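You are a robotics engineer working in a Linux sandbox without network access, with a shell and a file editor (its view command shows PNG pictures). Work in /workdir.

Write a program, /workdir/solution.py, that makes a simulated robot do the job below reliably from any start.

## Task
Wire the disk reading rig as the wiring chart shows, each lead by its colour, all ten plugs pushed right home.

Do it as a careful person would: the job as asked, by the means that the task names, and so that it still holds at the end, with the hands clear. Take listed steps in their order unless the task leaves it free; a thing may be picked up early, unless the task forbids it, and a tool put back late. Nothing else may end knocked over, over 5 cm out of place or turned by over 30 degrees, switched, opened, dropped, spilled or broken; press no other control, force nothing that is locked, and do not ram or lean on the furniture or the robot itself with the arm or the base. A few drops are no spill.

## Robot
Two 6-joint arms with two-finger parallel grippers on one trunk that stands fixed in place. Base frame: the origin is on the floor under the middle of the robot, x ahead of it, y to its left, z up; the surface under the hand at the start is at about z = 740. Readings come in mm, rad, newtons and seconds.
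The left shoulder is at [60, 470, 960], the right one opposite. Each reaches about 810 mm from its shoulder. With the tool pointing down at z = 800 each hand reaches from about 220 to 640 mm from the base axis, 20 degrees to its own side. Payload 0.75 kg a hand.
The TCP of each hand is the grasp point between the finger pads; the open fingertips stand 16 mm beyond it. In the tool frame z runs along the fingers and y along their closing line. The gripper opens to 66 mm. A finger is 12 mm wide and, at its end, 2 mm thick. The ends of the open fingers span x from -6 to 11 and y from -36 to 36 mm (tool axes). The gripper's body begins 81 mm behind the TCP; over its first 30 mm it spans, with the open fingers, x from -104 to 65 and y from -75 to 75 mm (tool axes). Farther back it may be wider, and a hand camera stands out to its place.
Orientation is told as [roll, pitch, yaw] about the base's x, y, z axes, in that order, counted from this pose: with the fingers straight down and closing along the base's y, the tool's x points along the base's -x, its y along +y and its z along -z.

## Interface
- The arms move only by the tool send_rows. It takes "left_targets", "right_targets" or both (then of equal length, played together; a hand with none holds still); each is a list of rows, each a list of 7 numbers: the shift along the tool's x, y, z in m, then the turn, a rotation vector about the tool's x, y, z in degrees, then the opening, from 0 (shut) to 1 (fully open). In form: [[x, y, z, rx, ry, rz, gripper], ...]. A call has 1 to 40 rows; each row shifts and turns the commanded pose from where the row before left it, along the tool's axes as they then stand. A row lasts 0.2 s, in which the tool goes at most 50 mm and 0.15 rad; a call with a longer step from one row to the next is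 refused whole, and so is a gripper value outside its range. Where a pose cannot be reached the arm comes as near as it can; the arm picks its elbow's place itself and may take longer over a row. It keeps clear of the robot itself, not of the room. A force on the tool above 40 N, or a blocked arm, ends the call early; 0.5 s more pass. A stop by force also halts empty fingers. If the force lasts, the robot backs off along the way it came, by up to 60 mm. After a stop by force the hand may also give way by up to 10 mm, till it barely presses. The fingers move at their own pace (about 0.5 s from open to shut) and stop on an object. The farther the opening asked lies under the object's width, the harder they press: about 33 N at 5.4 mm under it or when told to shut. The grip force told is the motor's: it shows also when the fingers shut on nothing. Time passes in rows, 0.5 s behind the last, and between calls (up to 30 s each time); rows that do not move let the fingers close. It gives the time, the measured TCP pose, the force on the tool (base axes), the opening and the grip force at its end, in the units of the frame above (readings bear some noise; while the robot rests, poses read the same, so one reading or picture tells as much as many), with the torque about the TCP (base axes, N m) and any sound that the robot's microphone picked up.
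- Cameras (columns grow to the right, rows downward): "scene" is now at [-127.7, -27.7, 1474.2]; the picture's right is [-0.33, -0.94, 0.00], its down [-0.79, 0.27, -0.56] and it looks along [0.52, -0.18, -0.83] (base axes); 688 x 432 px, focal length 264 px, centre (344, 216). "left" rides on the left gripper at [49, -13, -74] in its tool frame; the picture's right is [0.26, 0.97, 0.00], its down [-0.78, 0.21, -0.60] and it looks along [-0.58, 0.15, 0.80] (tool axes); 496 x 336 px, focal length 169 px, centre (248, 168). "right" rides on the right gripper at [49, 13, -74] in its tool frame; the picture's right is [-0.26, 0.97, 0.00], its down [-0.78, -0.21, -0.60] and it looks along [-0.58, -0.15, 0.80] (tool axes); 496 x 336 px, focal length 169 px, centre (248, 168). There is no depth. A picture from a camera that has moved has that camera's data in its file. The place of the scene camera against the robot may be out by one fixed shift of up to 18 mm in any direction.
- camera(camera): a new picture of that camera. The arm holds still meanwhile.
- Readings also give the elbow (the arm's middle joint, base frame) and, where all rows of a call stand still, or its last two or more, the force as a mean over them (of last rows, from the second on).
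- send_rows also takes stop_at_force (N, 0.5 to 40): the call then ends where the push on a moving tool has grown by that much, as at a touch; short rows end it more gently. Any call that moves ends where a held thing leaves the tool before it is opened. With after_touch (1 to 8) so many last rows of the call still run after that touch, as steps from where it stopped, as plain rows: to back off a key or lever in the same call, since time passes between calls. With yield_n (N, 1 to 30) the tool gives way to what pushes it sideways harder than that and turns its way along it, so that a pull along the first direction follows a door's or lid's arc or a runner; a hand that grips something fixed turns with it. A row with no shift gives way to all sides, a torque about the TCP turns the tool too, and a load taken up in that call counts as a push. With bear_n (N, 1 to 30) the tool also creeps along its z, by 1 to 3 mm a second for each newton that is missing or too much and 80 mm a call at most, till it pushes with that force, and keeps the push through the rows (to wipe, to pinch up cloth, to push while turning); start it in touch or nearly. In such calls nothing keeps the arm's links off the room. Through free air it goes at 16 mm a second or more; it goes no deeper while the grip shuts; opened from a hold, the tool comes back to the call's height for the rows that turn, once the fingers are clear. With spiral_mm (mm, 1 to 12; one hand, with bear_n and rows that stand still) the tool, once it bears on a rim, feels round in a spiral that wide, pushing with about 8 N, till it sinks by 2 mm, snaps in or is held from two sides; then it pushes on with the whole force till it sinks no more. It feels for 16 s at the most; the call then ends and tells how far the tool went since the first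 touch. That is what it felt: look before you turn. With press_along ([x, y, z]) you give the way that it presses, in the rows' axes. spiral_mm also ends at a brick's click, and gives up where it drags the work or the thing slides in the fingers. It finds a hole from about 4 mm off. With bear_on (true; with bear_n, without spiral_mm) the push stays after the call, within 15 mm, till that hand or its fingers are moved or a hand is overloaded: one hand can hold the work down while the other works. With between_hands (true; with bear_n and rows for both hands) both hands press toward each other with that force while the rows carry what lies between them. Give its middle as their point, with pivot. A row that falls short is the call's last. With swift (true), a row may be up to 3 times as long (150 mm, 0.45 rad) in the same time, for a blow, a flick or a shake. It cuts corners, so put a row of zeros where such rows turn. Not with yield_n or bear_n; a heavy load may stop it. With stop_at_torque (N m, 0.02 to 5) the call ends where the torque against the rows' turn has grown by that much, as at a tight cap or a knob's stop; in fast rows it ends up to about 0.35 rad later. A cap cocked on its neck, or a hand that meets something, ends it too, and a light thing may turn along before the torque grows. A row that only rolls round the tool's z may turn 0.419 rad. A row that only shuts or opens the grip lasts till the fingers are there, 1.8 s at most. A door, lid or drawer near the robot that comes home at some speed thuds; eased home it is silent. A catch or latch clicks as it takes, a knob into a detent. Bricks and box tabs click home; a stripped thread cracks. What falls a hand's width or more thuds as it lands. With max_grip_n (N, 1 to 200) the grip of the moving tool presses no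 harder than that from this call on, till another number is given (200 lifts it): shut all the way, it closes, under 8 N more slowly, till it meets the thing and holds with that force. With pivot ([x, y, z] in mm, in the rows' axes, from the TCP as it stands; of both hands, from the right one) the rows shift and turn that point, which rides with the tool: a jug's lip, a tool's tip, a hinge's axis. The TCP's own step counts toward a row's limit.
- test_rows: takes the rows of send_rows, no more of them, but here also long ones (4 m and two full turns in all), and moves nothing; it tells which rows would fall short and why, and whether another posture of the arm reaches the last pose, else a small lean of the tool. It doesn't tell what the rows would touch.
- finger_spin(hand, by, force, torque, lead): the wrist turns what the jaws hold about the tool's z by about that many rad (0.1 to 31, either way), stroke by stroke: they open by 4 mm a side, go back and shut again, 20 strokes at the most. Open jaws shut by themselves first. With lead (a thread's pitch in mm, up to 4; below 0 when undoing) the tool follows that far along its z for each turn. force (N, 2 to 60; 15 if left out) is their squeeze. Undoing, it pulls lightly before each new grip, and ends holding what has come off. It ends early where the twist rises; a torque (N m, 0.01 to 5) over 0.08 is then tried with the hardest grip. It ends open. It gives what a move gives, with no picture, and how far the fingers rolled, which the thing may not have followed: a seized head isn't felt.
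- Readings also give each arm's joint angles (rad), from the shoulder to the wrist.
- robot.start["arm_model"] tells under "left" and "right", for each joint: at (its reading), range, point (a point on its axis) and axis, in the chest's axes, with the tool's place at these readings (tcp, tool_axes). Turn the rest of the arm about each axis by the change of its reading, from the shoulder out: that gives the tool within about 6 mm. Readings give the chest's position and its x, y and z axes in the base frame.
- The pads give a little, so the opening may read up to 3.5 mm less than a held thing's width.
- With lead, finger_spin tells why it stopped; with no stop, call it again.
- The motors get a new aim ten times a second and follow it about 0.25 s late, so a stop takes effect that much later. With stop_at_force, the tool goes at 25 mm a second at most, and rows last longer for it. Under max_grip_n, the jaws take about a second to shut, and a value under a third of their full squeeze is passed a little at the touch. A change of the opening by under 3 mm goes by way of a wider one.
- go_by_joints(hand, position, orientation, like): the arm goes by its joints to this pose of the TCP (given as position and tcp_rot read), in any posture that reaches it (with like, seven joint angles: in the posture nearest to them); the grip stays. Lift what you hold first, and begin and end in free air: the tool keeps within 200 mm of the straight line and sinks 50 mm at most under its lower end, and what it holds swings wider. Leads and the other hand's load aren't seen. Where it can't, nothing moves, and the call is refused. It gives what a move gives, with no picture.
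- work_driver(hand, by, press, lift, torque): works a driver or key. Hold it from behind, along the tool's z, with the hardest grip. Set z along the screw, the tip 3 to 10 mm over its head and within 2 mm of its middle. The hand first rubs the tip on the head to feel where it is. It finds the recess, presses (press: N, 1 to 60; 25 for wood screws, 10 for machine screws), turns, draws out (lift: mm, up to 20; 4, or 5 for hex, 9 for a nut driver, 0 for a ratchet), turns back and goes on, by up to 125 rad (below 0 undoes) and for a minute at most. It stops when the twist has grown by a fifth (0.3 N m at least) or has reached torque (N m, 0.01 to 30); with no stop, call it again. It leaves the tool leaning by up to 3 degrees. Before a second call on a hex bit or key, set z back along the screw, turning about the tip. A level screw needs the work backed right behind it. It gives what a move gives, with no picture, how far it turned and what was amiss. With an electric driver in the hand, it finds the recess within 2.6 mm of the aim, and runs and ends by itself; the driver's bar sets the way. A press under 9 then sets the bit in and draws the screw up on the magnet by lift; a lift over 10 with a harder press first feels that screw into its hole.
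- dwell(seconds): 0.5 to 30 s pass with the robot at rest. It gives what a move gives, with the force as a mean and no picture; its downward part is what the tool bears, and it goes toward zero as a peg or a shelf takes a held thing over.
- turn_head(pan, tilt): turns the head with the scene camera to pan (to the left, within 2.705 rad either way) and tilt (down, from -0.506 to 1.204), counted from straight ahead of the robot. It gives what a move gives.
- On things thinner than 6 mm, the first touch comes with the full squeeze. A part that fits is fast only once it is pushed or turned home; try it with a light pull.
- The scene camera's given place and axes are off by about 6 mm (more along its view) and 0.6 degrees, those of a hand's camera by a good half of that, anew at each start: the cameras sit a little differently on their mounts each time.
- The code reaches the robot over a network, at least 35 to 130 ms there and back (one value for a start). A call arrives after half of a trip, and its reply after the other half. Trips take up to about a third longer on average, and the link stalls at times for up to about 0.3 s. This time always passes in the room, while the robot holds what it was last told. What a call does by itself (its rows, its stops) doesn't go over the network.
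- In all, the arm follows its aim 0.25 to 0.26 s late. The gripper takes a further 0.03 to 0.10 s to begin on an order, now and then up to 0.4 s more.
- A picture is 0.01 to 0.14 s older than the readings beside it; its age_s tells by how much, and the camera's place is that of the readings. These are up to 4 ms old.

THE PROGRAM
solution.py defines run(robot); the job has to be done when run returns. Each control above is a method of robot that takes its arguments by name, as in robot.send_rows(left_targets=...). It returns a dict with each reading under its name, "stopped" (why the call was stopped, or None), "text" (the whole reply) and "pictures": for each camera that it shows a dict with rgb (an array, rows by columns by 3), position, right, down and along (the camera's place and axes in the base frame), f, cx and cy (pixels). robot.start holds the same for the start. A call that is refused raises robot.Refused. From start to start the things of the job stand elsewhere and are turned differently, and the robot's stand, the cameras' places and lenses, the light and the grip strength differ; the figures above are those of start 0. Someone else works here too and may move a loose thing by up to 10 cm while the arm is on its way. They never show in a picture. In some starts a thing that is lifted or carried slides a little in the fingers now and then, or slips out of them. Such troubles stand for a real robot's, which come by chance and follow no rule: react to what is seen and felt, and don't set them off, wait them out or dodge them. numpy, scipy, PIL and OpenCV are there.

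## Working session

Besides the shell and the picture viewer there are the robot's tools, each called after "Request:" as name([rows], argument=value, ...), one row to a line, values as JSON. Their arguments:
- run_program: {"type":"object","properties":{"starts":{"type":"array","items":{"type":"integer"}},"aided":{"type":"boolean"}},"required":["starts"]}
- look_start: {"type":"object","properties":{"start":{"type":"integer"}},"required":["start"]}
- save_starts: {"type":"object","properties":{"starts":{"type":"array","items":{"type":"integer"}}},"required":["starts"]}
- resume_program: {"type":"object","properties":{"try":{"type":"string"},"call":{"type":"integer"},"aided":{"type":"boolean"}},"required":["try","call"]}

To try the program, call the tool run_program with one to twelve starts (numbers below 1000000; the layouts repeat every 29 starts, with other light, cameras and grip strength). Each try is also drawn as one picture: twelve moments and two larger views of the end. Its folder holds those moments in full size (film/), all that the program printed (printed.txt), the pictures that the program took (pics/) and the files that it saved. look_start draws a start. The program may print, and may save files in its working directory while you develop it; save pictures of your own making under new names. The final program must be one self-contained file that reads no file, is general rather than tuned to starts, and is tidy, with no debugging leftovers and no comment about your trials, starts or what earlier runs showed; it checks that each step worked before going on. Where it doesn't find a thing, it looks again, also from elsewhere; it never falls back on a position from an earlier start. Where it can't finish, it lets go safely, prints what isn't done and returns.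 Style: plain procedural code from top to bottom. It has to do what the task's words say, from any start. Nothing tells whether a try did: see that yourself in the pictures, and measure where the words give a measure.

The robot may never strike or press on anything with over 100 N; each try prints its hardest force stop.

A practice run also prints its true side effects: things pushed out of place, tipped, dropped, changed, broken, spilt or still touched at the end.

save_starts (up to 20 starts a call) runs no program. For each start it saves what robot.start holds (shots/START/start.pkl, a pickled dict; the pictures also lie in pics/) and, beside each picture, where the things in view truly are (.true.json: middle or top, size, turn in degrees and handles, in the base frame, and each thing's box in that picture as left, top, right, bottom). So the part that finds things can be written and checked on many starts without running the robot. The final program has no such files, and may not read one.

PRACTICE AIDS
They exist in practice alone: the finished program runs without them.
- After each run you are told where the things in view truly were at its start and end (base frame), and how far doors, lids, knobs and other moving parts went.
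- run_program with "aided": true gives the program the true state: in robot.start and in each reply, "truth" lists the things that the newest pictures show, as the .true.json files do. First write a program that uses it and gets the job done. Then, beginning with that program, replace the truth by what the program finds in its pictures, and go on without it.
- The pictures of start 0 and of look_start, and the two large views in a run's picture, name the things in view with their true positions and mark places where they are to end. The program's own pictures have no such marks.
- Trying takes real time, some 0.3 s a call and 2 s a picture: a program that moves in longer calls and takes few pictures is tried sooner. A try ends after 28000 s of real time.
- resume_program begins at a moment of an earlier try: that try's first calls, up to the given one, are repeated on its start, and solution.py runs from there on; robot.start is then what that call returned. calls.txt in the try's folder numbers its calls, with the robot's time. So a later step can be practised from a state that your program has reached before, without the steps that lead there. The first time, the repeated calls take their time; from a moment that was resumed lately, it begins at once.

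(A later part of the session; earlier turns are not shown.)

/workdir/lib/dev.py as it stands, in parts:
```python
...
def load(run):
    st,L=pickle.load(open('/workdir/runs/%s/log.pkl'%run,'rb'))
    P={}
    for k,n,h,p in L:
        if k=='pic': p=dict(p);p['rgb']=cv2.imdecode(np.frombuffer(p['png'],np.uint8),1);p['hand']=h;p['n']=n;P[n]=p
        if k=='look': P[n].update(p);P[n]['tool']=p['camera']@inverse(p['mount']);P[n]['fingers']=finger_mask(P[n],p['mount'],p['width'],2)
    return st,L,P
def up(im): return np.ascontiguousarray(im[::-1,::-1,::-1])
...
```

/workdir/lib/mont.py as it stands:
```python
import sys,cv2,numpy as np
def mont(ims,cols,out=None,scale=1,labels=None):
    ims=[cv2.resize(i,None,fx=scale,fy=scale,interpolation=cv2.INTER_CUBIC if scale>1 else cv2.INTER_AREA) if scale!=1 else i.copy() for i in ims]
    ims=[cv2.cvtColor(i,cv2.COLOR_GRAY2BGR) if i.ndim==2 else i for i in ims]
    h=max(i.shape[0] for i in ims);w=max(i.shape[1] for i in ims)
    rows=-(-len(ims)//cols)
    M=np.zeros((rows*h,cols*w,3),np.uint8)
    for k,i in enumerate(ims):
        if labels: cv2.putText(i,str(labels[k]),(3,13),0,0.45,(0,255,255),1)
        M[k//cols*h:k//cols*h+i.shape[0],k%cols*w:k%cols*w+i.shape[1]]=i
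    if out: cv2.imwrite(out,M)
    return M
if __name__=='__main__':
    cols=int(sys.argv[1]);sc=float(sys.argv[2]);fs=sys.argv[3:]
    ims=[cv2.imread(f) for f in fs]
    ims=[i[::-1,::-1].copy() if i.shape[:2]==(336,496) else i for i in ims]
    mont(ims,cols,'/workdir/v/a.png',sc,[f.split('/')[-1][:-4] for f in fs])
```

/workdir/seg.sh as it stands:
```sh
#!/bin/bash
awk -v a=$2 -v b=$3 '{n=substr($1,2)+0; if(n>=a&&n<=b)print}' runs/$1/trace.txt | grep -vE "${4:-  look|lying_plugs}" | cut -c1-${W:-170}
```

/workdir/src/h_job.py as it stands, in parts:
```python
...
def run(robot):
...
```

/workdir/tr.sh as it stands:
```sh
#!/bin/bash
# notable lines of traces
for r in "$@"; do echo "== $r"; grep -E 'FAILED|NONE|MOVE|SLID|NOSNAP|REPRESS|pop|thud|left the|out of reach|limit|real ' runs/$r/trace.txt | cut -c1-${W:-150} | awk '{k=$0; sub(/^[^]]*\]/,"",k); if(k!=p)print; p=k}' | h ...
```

```bash
cd /workdir; N=32 W=135 ./tr.sh $(ls runs | grep ^018) | sed 's/choose_//; s/ [0-9]*s\]/]/'
```

```text
== 018_start0
[70] swing grey MOVE swing ([-49.4 27.2 25.5], [-24.6 -20.8 22.7]) R ([-199.4 -47.8 65.2], [-180.6 82.2 15.6])
[197] move yellow MOVE [-59.8 192.2 24.3] L tilt 20 back 15 [-110. 192.2 24.3]
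[354] real 765 cpu 71
== 018_start14
[144] grip NONE
[146] move grey MOVE [-79.7 -59.4 50.2] R tilt 20 back 69 [ -70. -119.4 45. ]
[176] swing blue MOVE swing ([-50.4 161.6 5.8], [-44.1 109.7 6.1]) NONE
[191] check_hold [-1.2 0. 3.2 -0. -4.5 -0. ] SLID [8.4 9. 9.1 8.9 7.5 9.4]
[195]   REPLY the left tool went since the first touch: [4.6, -0.3, 8.3] | stopped in row 2 (left hand): the force on the tool pas
[195] push computer VIDEO from [-0.9 0.2 -0.2] to [-3.2 -3.8 6. ] [ 3.9 -3.9 0.4] 19.90 L NOSNAP
[199] check_hold [-5. 0.3 -6.4 0.2 22.8 0.2] SLID [5.2 6.3 9.9 5.4 2.9 5.4]
[214] grip NONE
[214] rake grey MOVE rake [-80.9 -70.8 48.7] L ([-61.2 -71.2 7.1 -7. -27.4 -28.1], [-118.2 -86.5 7.1 -7. -27.4 -28.1])
[235] move grey MOVE [-125.9 -87.3 86. ] R tilt 20 back 52 [-160. -102.3 86. ]
[243] reach FAILED R [-168.1 -159.1 32.4 14.1 -16.3 79.2] [21.7 1.4 16. ] [19.6 12.6 -1.3] 3.20
[247] grip NONE
[249] move grey MOVE [-82.3 -49.1 89.1] R tilt 20 back 63 [-160. -79.1 89.1]
[260]   REPLY heard: pop
[276] move grey MOVE [-99.4 -71.6 48.6] R tilt 20 back 15 [-110. -146.6 45. ]
[332] push screen VIDEO from [-1.6 -0.5 -0.5] to [-7.2 2.3 -4.3] [-19.4 -4.4 5.6] 19.90 R NOSNAP
[356] settle FAILED [-0.7 -0.3 1.6] -> [-2.2 -0.7 -4.1]
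[356] grip grey FAILED width 32.90 (1.00, 0.94) q [ 1.1 -0.4 0.8]
[359] press_home REPRESS screen VIDEO False
[373] push screen VIDEO from [6.7 0.3 0.9] to [-0.5 0.5 0.4] [-16.1 -14. 6.3] 19.90 R NOSNAP
[377] press_home REPRESS screen VIDEO True
[393] swing yellow MOVE swing ([-145. 241.4 24.8], [-122.7 190.6 17.6]) L ([-237.9 216.5 1.8], [-230.4 266.9 -18.2])
[534] real 1202 cpu 113
== 018_start15
[95] move grey MOVE [-80.2 -54.1 41.6] R tilt 10 back 57 [-110. -39.1 41.6]
[113] move grey MOVE [-105.6 -51.9 49.4] R tilt 10 back 57 [ -90. -126.9 49.4]
[128] grip NONE
[130] move black MOVE [ -60.5 -118.3 38.3] R tilt 10 back 96 [-110. -73.3 38.3]
[145] grip NONE
[147] move grey MOVE [-128.5 -101.3 39.7] R tilt 10 back 52 [-160. -101.3 0. ]
[162] grip NONE
[162] rake black MOVE rake [-135. -111.9 7.7] NONE
[164] move black MOVE [-135. -111.9 7.7] R tilt 10 back 83 [-135. -141.9 7.7]
[178] grip NONE
[180] move grey MOVE [-145. -122.2 20.1] R tilt 10 back 68 [-160. -182.2 0. ]
[196] grip NONE
[196] rake black MOVE rake [-156.4 -192.3 -8.2] NONE
[198] move black MOVE [-156.4 -192.3 -8.2] R tilt 10 back 71 [-160. -117.3 0. ]
[212] grip NONE
[214] move grey MOVE [-161.3 -104.7 24.3] R tilt 10 back 69 [-160. -179.7 0. ]
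[228] grip NONE
[228] rake black MOVE rake [-161.1 -188.4 -9.9] NONE
[230] move black MOVE [-161.1 -188.4 -9.9] R tilt 10 back 66 [-160. -113.4 0. ]
[245] grip NONE
[247] move grey MOVE [-164.5 -91.7 36. ] R tilt 10 back 69 [-135. -166.7 20. ]
[262] grip NONE
[262] rake black MOVE rake [-135.1 -188.2 -4.1] R ([-125.2 -176.1 5.4 2. -7.8 28.6], [-176.3 -205.6 5.4 2. -7.8 28.6])
[300] move black MOVE [-111.5 -189. -62.6] R tilt 10 back 87 [ -90. -114. -45.]
[328] plug_in screen VIDEO FAILED
[453] check_hold [-4.7 0.3 2.1 -0.2 16.6 -0.3] SLID [4.9 5.6 9.6 3.5 4.9 4.7]
[541] real 1273 cpu 143
== 018_start29
[70] swing grey MOVE swing ([-49.1 26.7 24.9], [-24.2 -21.6 22.1]) R ([-199.4 -47.2 67.5], [-179.8 82.6 17.8])
[201] move yellow MOVE [-59.8 192.4 24.6] L tilt 20 back 15 [-110. 192.4 24.6]
[360] push computer NET from [12.6 -0.6 0.3] to [ 0.4 -1.2 -0.2] [-17.2 14.8 8.7] 12.80 L NOSNAP
[364] press_home REPRESS computer NET True
[390] real 808 cpu 71
== 018_start3
[32] plug_in supply 12 V FAILED
[157] grip NONE
[159] move grey MOVE [-32.8 16. -8.9] L tilt 20 back 15 [-110. -44. 0.]
[239] swing yellow MOVE swing ([-134.5 260.1 12.4], [-129.7 204.5 7.3]) L ([-248.7 258. -2. ], [-232.9 311.1 -22. ])
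[381] real 859 cpu 80
== 018_start36
[22] swing black MOVE swing ([ -82.1 -140.2 6.5], [ -79.2 -192.9 4.2]) R ([-230.5 -217.8 -15.8], [-237.3 -143.7 -45.8])
[92] move grey MOVE [-67.7 -39. 30.2] R tilt 20 back 15 [-90. -54. 0.]
[136] move black MOVE [ -90.5 -195.7 -79.2] R tilt 10 back 49 [ -70. -165.7 -79.2]
[158] grip black FAILED width 15.60 (1.00, 0.54) q [ 1.2 -0.4 1.2]
[249] move yellow MOVE [-91. 168.4 3.7] L tilt 20 back 15 [-135. 183.4 0. ]
[395] real 845 cpu 88
== 018_start43
[71] swing grey MOVE swing ([-82.4 47. 24.8], [-57.1 -1.1 28.6]) L ([-138.6 -65.6 60.1], [-163.2 -1.7 40.1])
[129] move grey MOVE [-80.2 -69.5 34.2] R tilt 20 back 57 [-110. -54.5 20. ]
[144] grip NONE
[146] move black MOVE [-67.3 -60.7 32.1] R tilt 20 back 102 [ -70. -105.7 32.1]
[161] grip NONE
[163] move grey MOVE [ -92.6 -114.5 25.1] R tilt 20 back 63 [-110. -84.5 25.1]
[178] grip NONE
[178] rake black MOVE rake [-77.5 -90.9 22.9] R ([-86.8 -71.9 6.3 0. -18. 0. ], [ -86.8 -130.9 6.3 0. -18. 0. ])
[191] move grey MOVE [ -95.1 -111.9 21.4] R tilt 20 back 15 [-90. -51.9 0. ]
[288] check_hold [-3.3 0.5 1.9 -0.1 6.7 1.3] SLID [7.4 9.9 9.9 9.9 8.9 8.4]
[311] swing yellow MOVE swing ([-144.4 241.6 25.4], [-121.9 191.2 18.4]) L ([-236.8 215.9 -0.3], [-234.5 251.4 -10.3])
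[450] real 1018 cpu 98
== 018_start47
[62] grip red FAILED width 12.60 (1.00, 0.86) q [1.8 0.6 0.3]
[152] swing blue MOVE swing ([-70. 119.1 16. ], [-62.8 66.7 16.1]) L ([-228.4 72.9 59. ], [-216.5 188.8 29. ])
[168] grip NONE
[170] move grey MOVE [-65.4 -37.9 -22.4] L tilt 30 back 15 [ -70. -157.9 -22.4]
[367] real 860 cpu 84
```

```bash
cd /workdir && cat > s7.py <<'E'
exec(open('lib/dev.py').read())
ims=[];lab=[]
for a in sys.argv[1:]:
    if 'start' in a: run=a;st,L,P=load(run);continue
    k=min(P,key=lambda m:abs(m-int(a)));ims.append(up(P[k]['rgb'])[96:,98:398]);lab.append('%s %d'%(run[9:],k))
mont(ims,4,'v/a.png',1.2,lab)
E
python3 s7.py 018_start15 68 95 113 130 147 164 018_start14 72 146 214 235 018_start43 71 129
```

```text
(no output)
```

View /workdir/v/a.png

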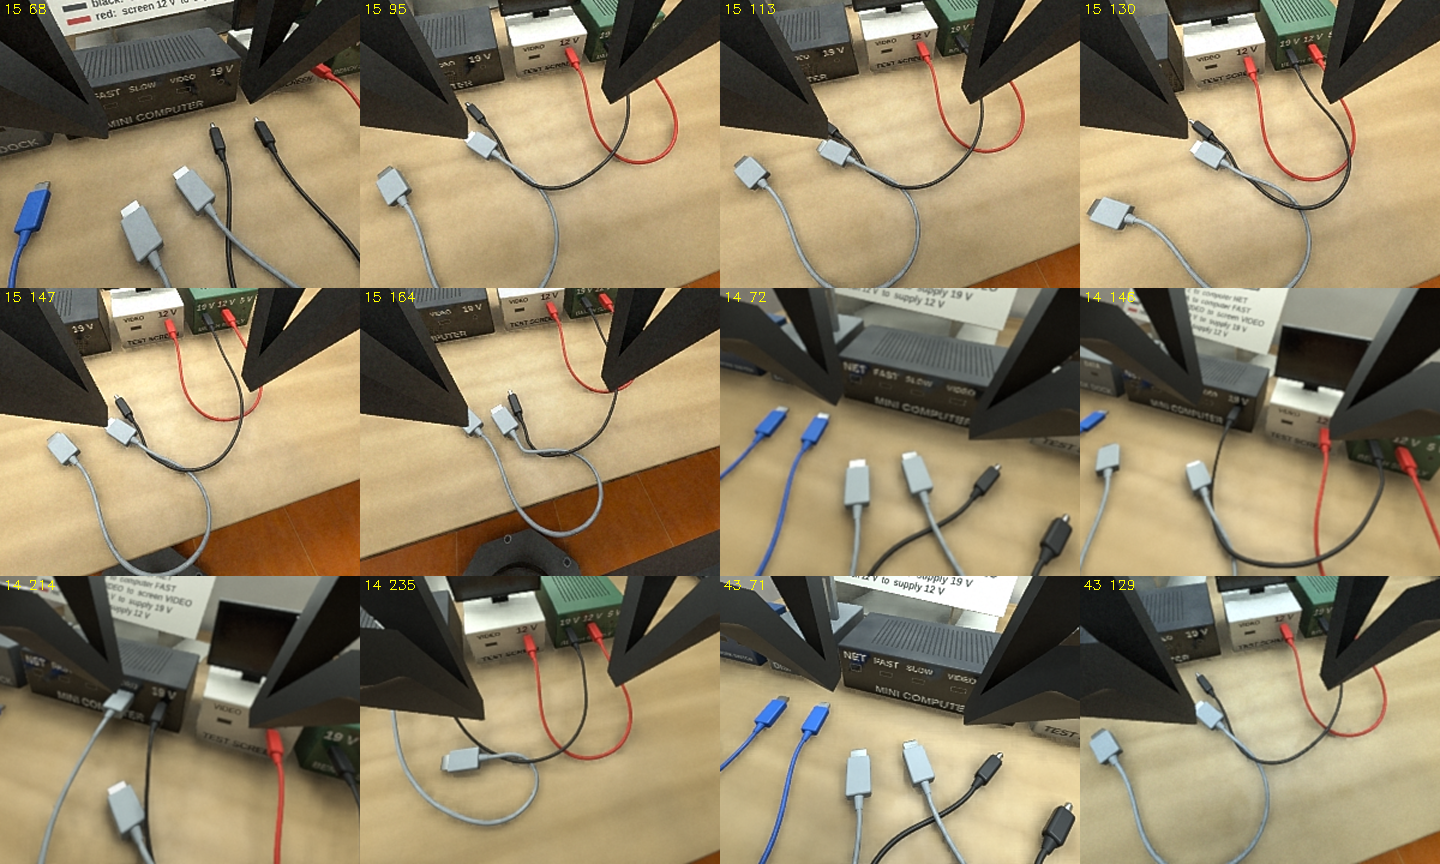

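```bash
cd /workdir && W=200 ./seg.sh 018_start14 177 206 'look|settle|lying'; echo; W=200 ./seg.sh 018_start14 315 377 'look|settle|lying|survey|choose'; echo; W=200 ./seg.sh 018_start3 24 36 'look|lying';  W=200 ./seg.sh 018_start15 320 330 'look|lying'; W=200 ./seg.sh 018_start29 305 364 'look|lying|settle' | grep -E 'NET|yellow'; cat tq.py | head -30
```

```text
[178 262s] in_socket computer VIDEO empty (1.00, 0.13)
[181 267s]   UNLOCATED L [-129.1 -38.5 42.2 10.4 -19.6 54.8] jump [-0.1 0.4 0.1 0. 0.1 -0.1]
[183 268s]   UNLOCATED L [-133.5 -34.1 18.2 11.7 -18.8 56.7] jump [-0. 0. 0. 0. 0. -0.]
[186 272s] grip grey [-0.1 0. 0.1 0. -0. 0. ] width 19.90 (1.00, 0.87) q [ 0.9 -0.3 1.4]
[191 280s] check_hold [-1.2 0. 3.2 -0. -4.5 -0. ] SLID [8.4 9. 9.1 8.9 7.5 9.4]
[195 296s]   REPLY the left tool went since the first touch: [4.6, -0.3, 8.3] | stopped in row 2 (left hand): the force on the tool passed its limit at 40 N (the readings are from after the stop)
[195 296s] push computer VIDEO from [-0.9 0.2 -0.2] to [-3.2 -3.8 6. ] [ 3.9 -3.9 0.4] 19.90 L NOSNAP
[199 300s] check_hold [-5. 0.3 -6.4 0.2 22.8 0.2] SLID [5.2 6.3 9.9 5.4 2.9 5.4]
[205 308s] check_hold [-0.7 -0.1 -0.1 -0. 0.9 -0.1]  [8.4 8.8 8.8 8.5 8.6 8.6]

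[316 482s] in_socket screen VIDEO empty (1.00, 0.20)
[323 490s] grip grey [ 0.5 0. -0.9 0. -0.3 0. ] width 20.00 (1.00, 0.76) q [ 1.4 -0.5 0.7]
[328 496s] check_hold [-1.6 -0.1 1.2 -0.1 0.2 0.5]  [9.4 9.4 9.4 9.3 7.4 9.3]
[332 516s]   REPLY the right tool went since the first touch: [0.9, 0.2, -2.1]
[332 516s] push screen VIDEO from [-1.6 -0.5 -0.5] to [-7.2 2.3 -4.3] [-19.4 -4.4 5.6] 19.90 R NOSNAP
[336 521s] check_hold [-1.3 0.2 1.4 0.1 -2.3 -0.7]  [9.4 9.4 9.4 9.5 7.1 9.4]
[340 528s]   REPLY the right tool went since the first touch: [5.3, -0.3, 0.3] | heard: snap | stopped in row 2 (right hand): sank
[340 528s] push screen VIDEO from [-1.9 -0.7 1. ] to [-1.4 -0.1 0.4] [-0.3 1.8 1.1] 19.90 R 
[340 528s] plug_in screen VIDEO OK
[343 531s] in_socket screen VIDEO [-0.8 0.3 0. 0.4 -0.7 -0. ] (1.00, 0.94)
[345 532s] in_socket screen VIDEO [-1. 0.2 0. 0.6 0.3 -0.3] (1.00, 0.96)
[347 534s] in_socket screen VIDEO [-0.9 0.3 0. 0.4 -0.5 -0. ] (1.00, 0.97)
[356 544s] grip grey FAILED width 32.90 (1.00, 0.94) q [ 1.1 -0.4 0.8]
[359 548s] in_socket screen VIDEO [-1.1 0.2 0. 0.4 0.5 -0.2] (1.00, 0.96)
[359 548s] press_home REPRESS screen VIDEO False
[361 549s] in_socket screen VIDEO [-1. 0.3 0. 0.4 0.4 0.4] (1.00, 0.93)
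[371 560s] grip grey [0.6 0. 0.8 0. 0. 0. ] width 20.00 (1.00, 0.95) q [ 1.1 -0.4 0.8]
[372 562s]   FORCE R [-13.5 -12.2 4.1]
[373 565s] push screen VIDEO from [6.7 0.3 0.9] to [-0.5 0.5 0.4] [-16.1 -14. 6.3] 19.90 R NOSNAP
[377 570s] in_socket screen VIDEO [ 0.5 0.1 0. 0.5 -0.4 -0.1] (1.00, 0.85)
[377 570s] press_home REPRESS screen VIDEO True

[26 40s] settle  [1.7 0.8 3.4] -> [0.9 0.4 0.4]
[27 41s] grip red [-0.8 0. -0.5 0. 0.3 0. ] width 10.60 (1.00, 0.98) q [ 2.1 -0.8 0.5]
[32 48s] check_hold [ -0.1 -0.1 1.8 -0.3 -13.8 -0.1]  [8.8 9.7 9.5 9.8 8.4 9.8]
[32 48s] plug_in supply 12 V FAILED
[36 55s]   FORCE R [-2. -5.2 15.4]
[36 55s] set_down
[322 515s] settle  [0.3 0.8 2.2] -> [ 0.1 0.3 -0.6]
[323 516s] grip grey [0.1 0. 0.6 0. 0.1 0. ] width 19.70 (1.00, 0.83) q [ 1.6 -0.7 0.9]
[328 524s] check_hold [ -0.7 -0.3 2.8 0.4 -17.1 -1.1]  [5.5 6. 5.8 7.5 6.4 8.2]
[328 524s] plug_in screen VIDEO FAILED
[310 430s] grip yellow [-0.1 0. -0.6 0. 0.1 0. ] width 12.80 (1.00, 0.94) q [ 1.8 -0.5 0.8]
[328 452s] in_socket computer NET [ 1. -0.6 0. -0.4 -0.3 -2.2] (1.00, 0.93)
[348 474s] in_socket computer NET [ 0.6 -0. 0. -0. 0. 0. ] (1.00, 0.74)
[358 489s] grip yellow [-1. 0. 1. 0. -0.4 0. ] width 12.80 (1.00, 0.85) q [ 1.3 -0.4 0.8]
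[360 494s] push computer NET from [12.6 -0.6 0.3] to [ 0.4 -1.2 -0.2] [-17.2 14.8 8.7] 12.80 L NOSNAP
[364 498s] in_socket computer NET [ 1.1 -0.4 0. -0.4 -0.5 -1. ] (1.00, 0.98)
[364 498s] press_home REPRESS computer NET True
import re,sys,glob,numpy as np
sys.path.insert(0,'lib')
import cv2
R=[]
for r in sys.argv[1:]:
  for f in glob.glob('runs/%s*/trace.txt'%r):
    for l in open(f):
        m=re.search(r'\[(\d+) .*push (.*) from \[(.*?)\] to \[(.*?)\] \[(.*?)\]',l)
        if m:
            a,b,F=[np.array(m.group(k).split(),float) for k in (3,4,5)]
            if a[0]<1.5: R.append((f[5:-10],int(m.group(1)),m.group(2),a,b,F,'NOSNAP' not in l))
np.set_printoptions(precision=1,suppress=True)
ok=np.array([r[6] for r in R]);A=np.array([r[3] for r in R]);B=np.array([r[4] for r in R])
print(len(R),ok.sum(),'from',A[ok].mean(0),A[ok].std(0),'to',B[ok].mean(0),B[ok].std(0))
for s in sorted({r[2] for r in R}):
    k=np.array([r[2]==s for r in R]);print(s,k.sum(),(k&~ok).sum(),A[k&ok].mean(0),B[k&ok].mean(0),B[k&ok].std(0))
for r in R:
    if not r[6]: print(*r[:6])
im=np.full((400,1200,3),255,np.uint8)
for j,keys in enumerate((('FAST','DATA'),('VIDEO',),(' V','NET','switch'))):
    for t in range(-3,4):
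        cv2.line(im,(j*400+200+60*t,20),(j*400+200+60*t,380),(200-120*(t==0),)*3);cv2.line(im,(j*400+20,200+60*t),(j*400+380,200+60*t),(200-120*(t==0),)*3)
    for r in R:
        if any(r[2].endswith(k) or r[2].startswith(k) for k in keys): cv2.circle(im,(int(j*400+200+60*r[3][1]),int(200-60*r[3][2])),4,(0,160,0) if r[6] else (0,0,255),-1)
cv2.imwrite('v/a.png',im)
```

```bash
cd /workdir && ls && wc -l src/*.py && cat mk.sh tr.sh seg.sh && cat src/a_geom.py src/b_finger.py
```

```text
ba.py
ba13.pkl
cams13.pkl
dims.py
e.py
e1.py
jp.py
lay.pkl
lib
mk.sh
mount13.pkl
o1.txt
o2.txt
old
pics
runs
s1.py
s2.py
s3.py
s4.py
s5.py
s6.py
s7.py
seg.sh
shots
solution.py
src
start0
t.py
t2.py
t3.py
th.py
tp.py
tq.py
tr.sh
trace.txt
v
v13.pkl
  116 src/a_geom.py
   71 src/b_finger.py
  196 src/c_rig.py
  283 src/d_plug.py
  194 src/f_arm.py
   79 src/g_setup.py
  774 src/h_job.py
 1713 total
#!/bin/sh
cd /workdir; cat src/*.py $1 lib/trace.py > solution.py; python3 -c "import solution"
#!/bin/bash
# notable lines of traces
for r in "$@"; do echo "== $r"; grep -E 'FAILED|NONE|MOVE|SLID|NOSNAP|REPRESS|pop|thud|left the|out of reach|limit|real ' runs/$r/trace.txt | cut -c1-${W:-150} | awk '{k=$0; sub(/^[^]]*\]/,"",k); if(k!=p)print; p=k}' | head -${N:-25}; done
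#!/bin/bash
awk -v a=$2 -v b=$3 '{n=substr($1,2)+0; if(n>=a&&n<=b)print}' runs/$1/trace.txt | grep -vE "${4:-  look|lying_plugs}" | cut -c1-${W:-170}
from collections import Counter
from itertools import product
from types import SimpleNamespace

import cv2
import numpy as np
from scipy.spatial.transform import Rotation

TABLE_Z = 740.0
HANDS = ("left", "right")
SIDE = {"left": 1, "right": -1}


# ---------------------------------------------------------------- geometry
# A pose is a 4 x 4 matrix in mm. A camera's axes are right, down and along.

def turn(vector):
    return cv2.Rodrigues(np.asarray(vector, float))[0]


def turn_vector(matrix):
    return Rotation.from_matrix(matrix[:3, :3]).as_rotvec()


def pose(place=(0, 0, 0), axes=np.eye(3)):
    result = np.eye(4)
    result[:3, :3], result[:3, 3] = axes, place
    return result


def nudge(six):
    return pose(six[:3], turn(six[3:]))


def inverse(frame):
    return pose(-frame[:3, :3].T @ frame[:3, 3], frame[:3, :3].T)


def apply(frame, points):
    return np.asarray(points, float) @ frame[:3, :3].T + frame[:3, 3]


def unit(vectors):
    return vectors / (np.linalg.norm(vectors, axis=-1, keepdims=True) + 1e-9)


def given_camera(picture):
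    axes = np.array([picture["right"], picture["down"], picture["along"]]).T
    return pose(picture["position"], Rotation.from_matrix(axes).as_matrix())


def project(picture, points):
    """The pixels of points that are given in the camera's axes."""
    middle = np.array([picture["cx"], picture["cy"]]) - 0.5
    return middle + picture["f"] * points[..., :2] / np.maximum(points[..., 2:], 1.0)


def sample(image, pixels):
    """An image's values at pixels of any array shape."""
    flat = np.clip(pixels, -9, 9999).reshape(-1, 2).astype(np.float32)
    grid = np.pad(flat, ((0, -len(flat) % 256 + 256), (0, 0))).reshape(-1, 256, 2)
    values = cv2.remap(image, grid, None, cv2.INTER_LINEAR, borderMode=cv2.BORDER_REPLICATE)
    return values.reshape(-1, *image.shape[2:])[:len(flat)].reshape(pixels.shape[:-1] + image.shape[2:])


def blur(image, sigma):
    return cv2.GaussianBlur(image.astype(np.float32), (0, 0), sigma)


def grey(picture):
    return picture["rgb"].astype(np.float32) @ np.float32([0.4, 0.4, 0.2])


def in_picture(picture, pixels, margin=2):
    size = np.array(picture["rgb"].shape[1::-1])
    return np.all((pixels > margin) & (pixels < size - 1 - margin), axis=-1)


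def fill_hull(mask, pixels):
    hull = cv2.convexHull(np.round(np.clip(pixels, -2000, 2500) * 8).astype(np.int32))
    cv2.fillConvexPoly(mask, hull, 1, shift=3)


def peak_offsets(scores, steps):
    """Where each row of scores peaks, between the steps, and how high."""
    rows = np.arange(len(scores))
    best = scores[:, 1:-1].argmax(1) + 1
    low, top, high = scores[rows, best - 1], scores[rows, best], scores[rows, best + 1]
    part = np.clip(0.5 * (high - low) / np.maximum(2 * top - low - high, 1e-6), -1, 1)
    return steps[best] + part * (steps[1] - steps[0]), top


def slopes(residuals, state):
    now = residuals(state)
    return now, np.array([(residuals(state + d) - now) / 1e-4 for d in 1e-4 * np.eye(len(state))]).T


def robust_step(residuals, state, weights, scale, prior):
    """One robust least squares step; prior is the precision of a belief that the state is zero.

    Gives the new state and its precision.
    """
    now, slope = slopes(residuals, state)
    step = np.zeros(len(state))
    for width in (6, 3, 1.5, 1, 1):
        w = weights / (1 + ((now + slope @ step) / (2 * scale * width)) ** 2) ** 2 / scale ** 2
        precision = slope.T * w @ slope + prior
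        step = np.linalg.solve(precision, -prior @ state - slope.T * w @ now)
    return state + step, precision


def within(*spreads):
    """The precision for these spreads: three in mm, then three in degrees."""
    return np.diag(1.0 / np.r_[spreads[:3], np.radians(spreads[3:])] ** 2)


# ---------------------------------------------------------------- the fingers in a hand's picture
# Points of the finger on the tool's +y side, with y counted from the finger's tip.

KNUCKLE = [(21.6, -43.0), (22.9, -46.0), (23.1, -50.0), (21.7, -53.7), (19.6, -56.5), (17.4, -58.0)]
FINGER_PARTS = [
    [(5.2, 0, 16), (-5.2, 0, 16), (14.7, 6, -37), (14.7, 26, -37), (-31, 7.5, -54), (-27, 7.5, -59), (-24, 27, -58)],
    [(x, y, z) for x, z in KNUCKLE + [(14.7, -37), (10, -58)] for y in (7, 26.6)],
    [(x, y, z) for x in (-22, 15.3) for y in (7.5, 27) for z in (-58, -84)],
]
# Edges with the darker side on their left as the camera sees that finger.
FINGER_EDGES = [
    [(5.5, 0.85, 14.2), (11.68, 17.77, -20.0)],
    [(-28.2, 6.75, -46.4), (-5.7, 0.1, 14.7)],
    [(-4.0, 0.0, 16.1), (4.0, 0.0, 15.9)],
    [(-19.6, 6.7, -52.5), (-3.6, 2.5, -6.9)],
    [(x, 26.6, z) for x, z in KNUCKLE[1:]],
    [(15.3, 26.7, -59.5), (14.95, 27.05, -68.5)],
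]


def on_finger(points, side, width):
    return (np.array(points, float) + [0, width / 2, 0]) * [1, side, 1]


def finger_mask(picture, mount, width, margin):
    mask = np.zeros(picture["rgb"].shape[:2], np.uint8)
    parts = [on_finger(part, side, width) for side in (-1, 1) for part in FINGER_PARTS]
    parts.append([(x, y, -80.0) for x in (-100, 25) for y in (-70, 70)])
    for part in parts:
        fill_hull(mask, project(picture, apply(inverse(mount), part)))
    return cv2.dilate(mask, np.ones((2 * margin + 1,) * 2, np.uint8))


def fit_mount(shots, nominal):
    """The camera's pose on the tool from (picture, opening) pairs, and the share of edges that fit."""
    starts, ends = [np.concatenate([np.array(e)[cut] for e in FINGER_EDGES]) for cut in (np.s_[:-1], np.s_[1:])]
    counts = np.clip(np.linalg.norm(ends - starts, axis=1) / 2, 2, 14).astype(int)
    line = np.concatenate([np.linspace(a, b, 2 * n + 1)[1::2] for a, b, n in zip(starts, ends, counts)])
    ahead = np.repeat(unit(ends - starts), counts, axis=0)
    points = np.array([[np.concatenate([on_finger(line + k * side * ahead, side, width) for side in (-1, 1)])
                        for _, width in shots] for k in (0, 0.2)])
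    first = shots[0][0]

    def outline(state):
        here, there = project(first, apply(inverse(nominal @ nudge(state)), points))
        return here, unit(there - here) @ [[0, -1], [1, 0]]

    def contrast(images, pixels, normals, reach):
        return np.array([(sample(image, p + reach * n) - sample(image, p - reach * n)) * in_picture(first, p)
                         for image, p, n in zip(images, pixels, normals)])

    logs = [np.log(grey(picture) + 15) for picture, _ in shots]
    state = np.zeros(6)
    for span, step, sigma in ((15, 1.5, 3.0), (2, 0.5, 1.5)):
        images = [blur(image, sigma) for image in logs]
        ticks = np.arange(-span, span + 0.1, step)
        tries = [state + [x, y, z, 0, 0, 0] for x in ticks for y in ticks for z in ticks * 1.3]
        state = max(tries, key=lambda s: np.clip(contrast(images, *outline(s), sigma), -0.3, 0.5).sum())
    images = [blur(grey(picture), 0.7) for picture, _ in shots]
    for reach in (4, 3, 2, 2):
        pixels, normals = outline(state)
        steps = np.arange(-reach, reach + 0.1, 0.5)
        scores = contrast(images, pixels[:, :, None] + steps[:, None] * normals[:, :, None], normals[:, :, None], 0.8)
        offsets, heights = peak_offsets(scores.reshape(-1, len(steps)), steps)
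        weights = np.clip(heights / 15, 0, 1) ** 2
        state, _ = robust_step(lambda s: ((outline(s)[0] - pixels) * normals).sum(-1).ravel() - offsets,
                               state, weights / 12, 0.4, within(8, 8, 8, 0.3, 0.3, 0.3))
    fits = (abs(offsets) < 1) & (weights > 0.3)
    return nominal @ nudge(state), fits[in_picture(first, pixels).ravel()].mean()
```

```bash
cd /workdir && cat src/c_rig.py
```

```text
# ---------------------------------------------------------------- the row of devices
# The rig's frame: the origin is on the table under the middle of the computer's face, x runs into
# the sockets, y to the left and z up. A hand's camera finds its own pose from the faces' lettering.

SOCKET_Z, LABEL_Z = 40.0, 56.3
HOLES = {"network": (12.9, 9.2), "data": (13.2, 5.7), "video": (15.2, 5.7), "power": (6.5, 6.5)}
# box: middle y, width, depth, height. title: words, z, type size. sockets: label, y, type size, kind.
DEVICES = {
    "switch": dict(box=(287, 96, 75, 66), top=(60, 90, 140), face=35, ink=125, title=("NETWORK SWITCH", 12.0, 8.35),
                   sockets=[("1", 315, 14, "network"), ("2", 283, 14, "network"), ("3", 253, 14, "network")]),
    "dock": dict(box=(173, 96, 40, 66), top=(130, 140, 148), face=56, ink=135, title=("DISK DOCK", 12.0, 14.0),
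                 sockets=[("CHARGE", 197, 6.8, "data"), ("DATA", 159, 11.1, "data")]),
    "computer": dict(box=(0, 214, 100, 68), top=(75, 78, 82), face=34, ink=145, title=("MINI COMPUTER", 12.35, 15.0),
                     sockets=[("NET", 85, 14.1, "network"), ("FAST", 47, 11.5, "data"), ("SLOW", 9, 9.7, "data"),
                              ("VIDEO", -36, 9.4, "video"), ("19 V", -82, 13.8, "power")]),
    "screen": dict(box=(-177, 104, 55, 66), top=(225, 225, 215), face=118, ink=20, title=("TEST SCREEN", 12.1, 12.2),
                   sockets=[("VIDEO", -153, 9.4, "video"), ("12 V", -203, 13.8, "power")]),
    "supply": dict(box=(-297, 104, 130, 72), top=(70, 125, 85), face=47, ink=143, title=("BENCH SUPPLY", 13.25, 11.0),
                   sockets=[("19 V", -263, 13.8, "power"), ("12 V", -297, 13.8, "power"),
                            ("5 V", -331, 13.8, "power")]),
}
SOCKETS = {f"{name} {label}": (y, kind) for name, device in DEVICES.items() for label, y, _, kind in device["sockets"]}
LETTERS = {  # advance and pen strokes (x y x y ...) in hundredths of the type size
    "A": (72.2, "10 6 36 63 62 6, 20 23 52 23"),
    "B": (72.2, "42 35 57 30 61 20 57 10 44 6 14 6 14 63 44 63 54 60 57 52 54 41 42 35 14 35"),
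    "C": (72.2, "62 52 53 62 39 64 22 60 12 46 11 34 13 20 23 8 39 5 54 8 63 19"),
    "D": (72.2, "14 6 14 63 36 63 52 58 60 46 62 35 59 20 51 9 37 6 14 6"),
    "E": (66.7, "56 63 14 63 14 6 57 6, 14 35 52 35"),
    "F": (61.1, "52 63 14 63 14 6, 14 31 50 31"),
    "G": (77.8, "63 53 54 62 40 64 22 60 12 46 11 34 13 20 23 8 40 5 55 8 65 14 65 31 45 31"),
    "H": (72.2, "14 6 14 63, 58 6 58 63, 14 35 58 35"),
    "I": (27.8, "14 6 14 63"),
    "K": (72.2, "14 6 14 63, 56 63 16 27, 35 38 59 6"),
    "L": (61.1, "14 63 14 6 53 6"),
    "M": (83.3, "13 6 13 63 19 63 42 8 64 63 70 63 70 6"),
    "N": (72.2, "13 6 13 63 17 63 55 6 59 6 59 63"),
    "O": (77.8, "39 64 22 60 12 46 11 34 13 20 23 8 39 5 55 8 65 20 67 34 66 46 56 60 39 64"),
    "P": (66.7, "14 6 14 63 40 63 52 59 56 47 52 35 40 30 14 30"),
    "R": (72.2, "14 6 14 63 44 63 56 59 60 48 56 37 44 32 14 32, 43 30 59 6"),
    "S": (66.7, "53 55 46 63 33 64 18 62 12 51 18 41 33 36 50 31 56 20 50 8 33 5 17 7 10 15"),
    "T": (61.1, "7 63 54 63, 30.5 63 30.5 6"),
    "U": (72.2, "13 63 13 24 19 9 35 5 52 9 59 24 59 63"),
    "V": (66.7, "9 63 33 6 58 63"),
    "W": (94.4, "8 63 26 6 47 62 68 6 86 63"),
    "Y": (66.7, "11 63 33 32 56 63, 33 32 33 6"),
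    "1": (55.6, "11 54 30 63 30 5, 11 5 47 5"),
    "2": (55.6, "11 54 17 62 28 64 40 61 44 50 38 38 18 21 10 6 46 6"),
    "3": (55.6, "11 55 17 62 28 64 40 61 43 51 38 39 25 35 40 31 45 19 40 8 28 4 15 7 10 15"),
    "5": (55.6, "45 63 15 63 12 36 22 39 31 40 42 35 46 23 41 9 28 4 16 7 11 14"),
    "9": (55.6, "45 45 38 31 26 29 14 33 10 46 15 60 27 64 40 59 45 45 45 30 40 10 27 4 17 6 12 13"),
    " ": (27.8, ""),
}
KERNING = {"AT": 7.4, "TA": 7.4, "FA": 5.5, "LY": 9.2}


def text_strokes(text):
    """The pen strokes of a line of bold sans type of size 1, about its middle."""
    strokes, at = [], 0.0
    for k, letter in enumerate(text):
        advance, pen = LETTERS[letter]
        strokes += [np.array(s.split(), float).reshape(-1, 2) + [at, 0] for s in pen.split(",") if s]
        at += advance - KERNING.get(text[k:k + 2], 0)
    return [(s - [at / 2, 34.5]) / 100 for s in strokes]


def face_pixels(places, scale):
    """Where (y, z) lies in a head-on drawing of the faces with that many pixels to the mm."""
    return ([400, 110] - np.asarray(places, float)) * scale - 0.5


def draw_faces():
    """The faces seen head on at 2 pixels to the mm, and the (y, z, width) of their marks."""
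    fine = 12
    image = np.full((150 * fine, 810 * fine), 50, np.uint8)
    marks = []

    def spots(places):
        return np.round(face_pixels(places, fine)).astype(np.int32)

    square = np.array([(-0.5, -0.5), (-0.5, 0.5), (0.5, 0.5), (0.5, -0.5)])
    circle = np.array([(np.cos(a) / 2, np.sin(a) / 2) for a in np.arange(0, 6.28, 0.1)])
    for device in DEVICES.values():
        middle, width, _, height = device["box"]
        cv2.fillPoly(image, [spots(square * (width + 12, height + 30) + (middle, height / 2))], device["face"])
        words = [(device["title"][0], middle, *device["title"][1:])]
        for label, y, size, kind in device["sockets"]:
            words.append((label, y, LABEL_Z, size))
            for rim, shade in ((1.1, 115), (0, 29)):
                shape = (circle if kind == "power" else square) * np.add(HOLES[kind], rim)
                cv2.fillPoly(image, [spots(shape + (y, SOCKET_Z))], shade)
            marks.append((y, SOCKET_Z, HOLES[kind][0] + 5))
        for text, y, z, size in words:
            strokes = [s * (-size, size) + (y, z) for s in text_strokes(text)]
            cv2.polylines(image, [spots(s) for s in strokes], False, device["ink"], round(0.13 * size * fine))
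            length = np.ptp(np.concatenate(strokes)[:, 0]) + 4
            count = max(1, round(length / 9))
            marks += [(y + (k - (count - 1) / 2) * (length - 12) / max(count - 1, 1), z, 12) for k in range(count)]
    return cv2.resize(image.astype(np.float32), None, fx=2 / fine, fy=2 / fine, interpolation=cv2.INTER_AREA), marks


FACES, MARKS = draw_faces()
FACE_POINTS = np.stack(np.meshgrid(0, 399.75 - np.arange(1620) / 2, 109.75 - np.arange(300) / 2), -1)[:, 0]
FACE_POINTS = FACE_POINTS.transpose(1, 0, 2)
FACES_BLURRED = {sigma: blur(FACES, sigma) - blur(FACES, np.hypot(sigma, 6)) for sigma in (1.2, 1.7, 2.3, 3.0, 4.0)}


def match_marks(picture, camera, hidden, reach):
    """Marks found within reach (mm) of where the camera's pose puts them: points, pixels and weights."""
    to_camera = inverse(camera)
    pixels = np.clip(project(picture, apply(to_camera, FACE_POINTS)), -9, 9999).astype(np.float32)
    seen = in_picture(picture, pixels) & (cv2.remap(hidden, pixels, None, cv2.INTER_NEAREST) == 0)
    view = cv2.remap(grey(picture), pixels, None, cv2.INTER_CUBIC) * seen
    view = (blur(view, 0.8) / (blur(seen, 0.8) + 1e-3) - blur(view, 6) / (blur(seen, 6) + 1e-3)) * seen
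    slack = int(2 * reach)
    steps = np.arange(-slack, slack + 1) / 2
    found = []
    for y, z, width in MARKS:
        column, row = np.round(face_pixels((y, z), 2)).astype(int)
        half = int(width + (10 if reach > 8 else 0))
        window = np.s_[row - 13:row + 14, column - half:column + half + 1]
        sharpness = np.linalg.norm(pixels[row, column + 1] - pixels[row, column - 1])
        if seen[window].mean() < (0.8 if reach > 8 else 0.95) or sharpness < 0.42:
            continue
        drawn = FACES_BLURRED[min(FACES_BLURRED, key=lambda s: abs(s - np.hypot(0.8, 1.6 / sharpness)))]
        around = view[row - 13 - slack:row + 14 + slack, column - half - slack:column + half + 1 + slack]
        scores = cv2.matchTemplate(around, drawn[window], cv2.TM_CCOEFF_NORMED)
        i, j = np.unravel_index(scores.argmax(), scores.shape)
        if scores[i, j] > 0.62 and 0 < min(i, j) and max(i, j) < 2 * slack:
            shift = peak_offsets(np.array([scores[i], scores[:, j]]), steps)[0]
            point = FACE_POINTS[row, column]
            pixel = project(picture, apply(to_camera, point - [0, *shift]))
            found.append([*point, *pixel, min(1, 0.1 / (1.001 - scores[i, j])) ** 2])
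    found = np.reshape(found, (-1, 6))
    return found[:, :3], found[:, 3:5], found[:, 5]


def shifted(tool, six):
    """A pose shifted, and turned about its own origin, in the outer frame's axes."""
    return pose(tool[:3, 3] + six[:3], turn(six[3:]) @ tool[:3, :3])


def fit_to_faces(picture, tool, mount, hidden, prior, reach):
    """The correction of a tool's pose in the rig's frame that its picture shows, with its precision."""
    state = np.zeros(6)
    chance = np.random.default_rng(0)
    for reach in [r for r in (35, 12) if r < 2 * reach] + [5, 1.5]:
        points, pixels, weights = match_marks(picture, shifted(tool, state) @ mount, hidden, reach)
        if len(points) < 6:
            return None

        def misses(s):
            return (project(picture, apply(inverse(shifted(tool, s) @ mount), points)) - pixels).ravel()

        scale = 1.0 if reach > 8 else 0.25
        if reach > 2:
            now, slope = slopes(misses, state)
            picks = 2 * chance.integers(len(points), size=(400, 3))
            picks = np.c_[picks, picks + 1]
            across = slope[picks].transpose(0, 2, 1) / scale ** 2
            tries = np.linalg.solve(across @ slope[picks] + prior,
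                                    -across @ now[picks][..., None] - (prior @ state)[:, None])[..., 0]
            left = ((now + tries @ slope.T) ** 2).reshape(400, -1, 2).sum(2)
            state = state + tries[np.exp(-left / (4 * scale) ** 2).sum(1).argmax()]
        for _ in range(2):
            near = np.linalg.norm(misses(state).reshape(-1, 2), axis=1) < 8 * scale
            state, precision = robust_step(misses, state, np.repeat(weights * near, 2), scale, prior)
    good = np.linalg.norm(misses(state).reshape(-1, 2), axis=1) < 0.7
    return (state, precision) if good.sum() >= max(6, 0.6 * len(good)) else None


def find_rig(picture):
    """The rig's rough pose in the base frame from the colours in a scene picture, and the match."""
    points, colours = [], []
    for device in DEVICES.values():
        middle, width, depth, height = device["box"]
        for y in middle + np.linspace(-1, 1, 6) * (width / 2 - 6):
            points += [(x, y, height) for x in np.linspace(6, depth - 6, 3)] + [(0, y, 22), (0, y, 46), (-15, y, 0)]
            colours += [device["top"]] * 3 + [np.multiply(device["top"], (0.65, 0.58, 0.5))] * 2 + [(180, 150, 100)]
    opponents = np.float32([[0.3, 0.3, 0.3], [1, 0, -1], [-1, 2, -1]]).T
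    wanted = np.log(np.array(colours) + 10.0) @ opponents
    wanted = unit((wanted - wanted.mean(0)).ravel())
    image = np.log(blur(picture["rgb"], 0.8) + 10) @ opponents
    to_camera = inverse(given_camera(picture))
    best = (-1.0, pose((530, 0, TABLE_Z)))
    for span, step in ((300, 12), (15, 3)):
        ticks = np.arange(-span, span + 1, step)
        places = best[1][:3, 3] + [(x, y, 0) for x in ticks * 0.6 for y in ticks]
        for yaw in np.radians(np.arange(-10, 11, 2)):
            axes = turn((0, 0, yaw))
            seen = sample(image, project(picture, apply(to_camera, places[:, None] + points @ axes.T)))
            scores = unit((seen - seen.mean(1, keepdims=True)).reshape(len(places), -1)) @ wanted
            if scores.max() > best[0]:
                best = (scores.max(), pose(places[scores.argmax()], axes))
    return best[1], best[0]
```

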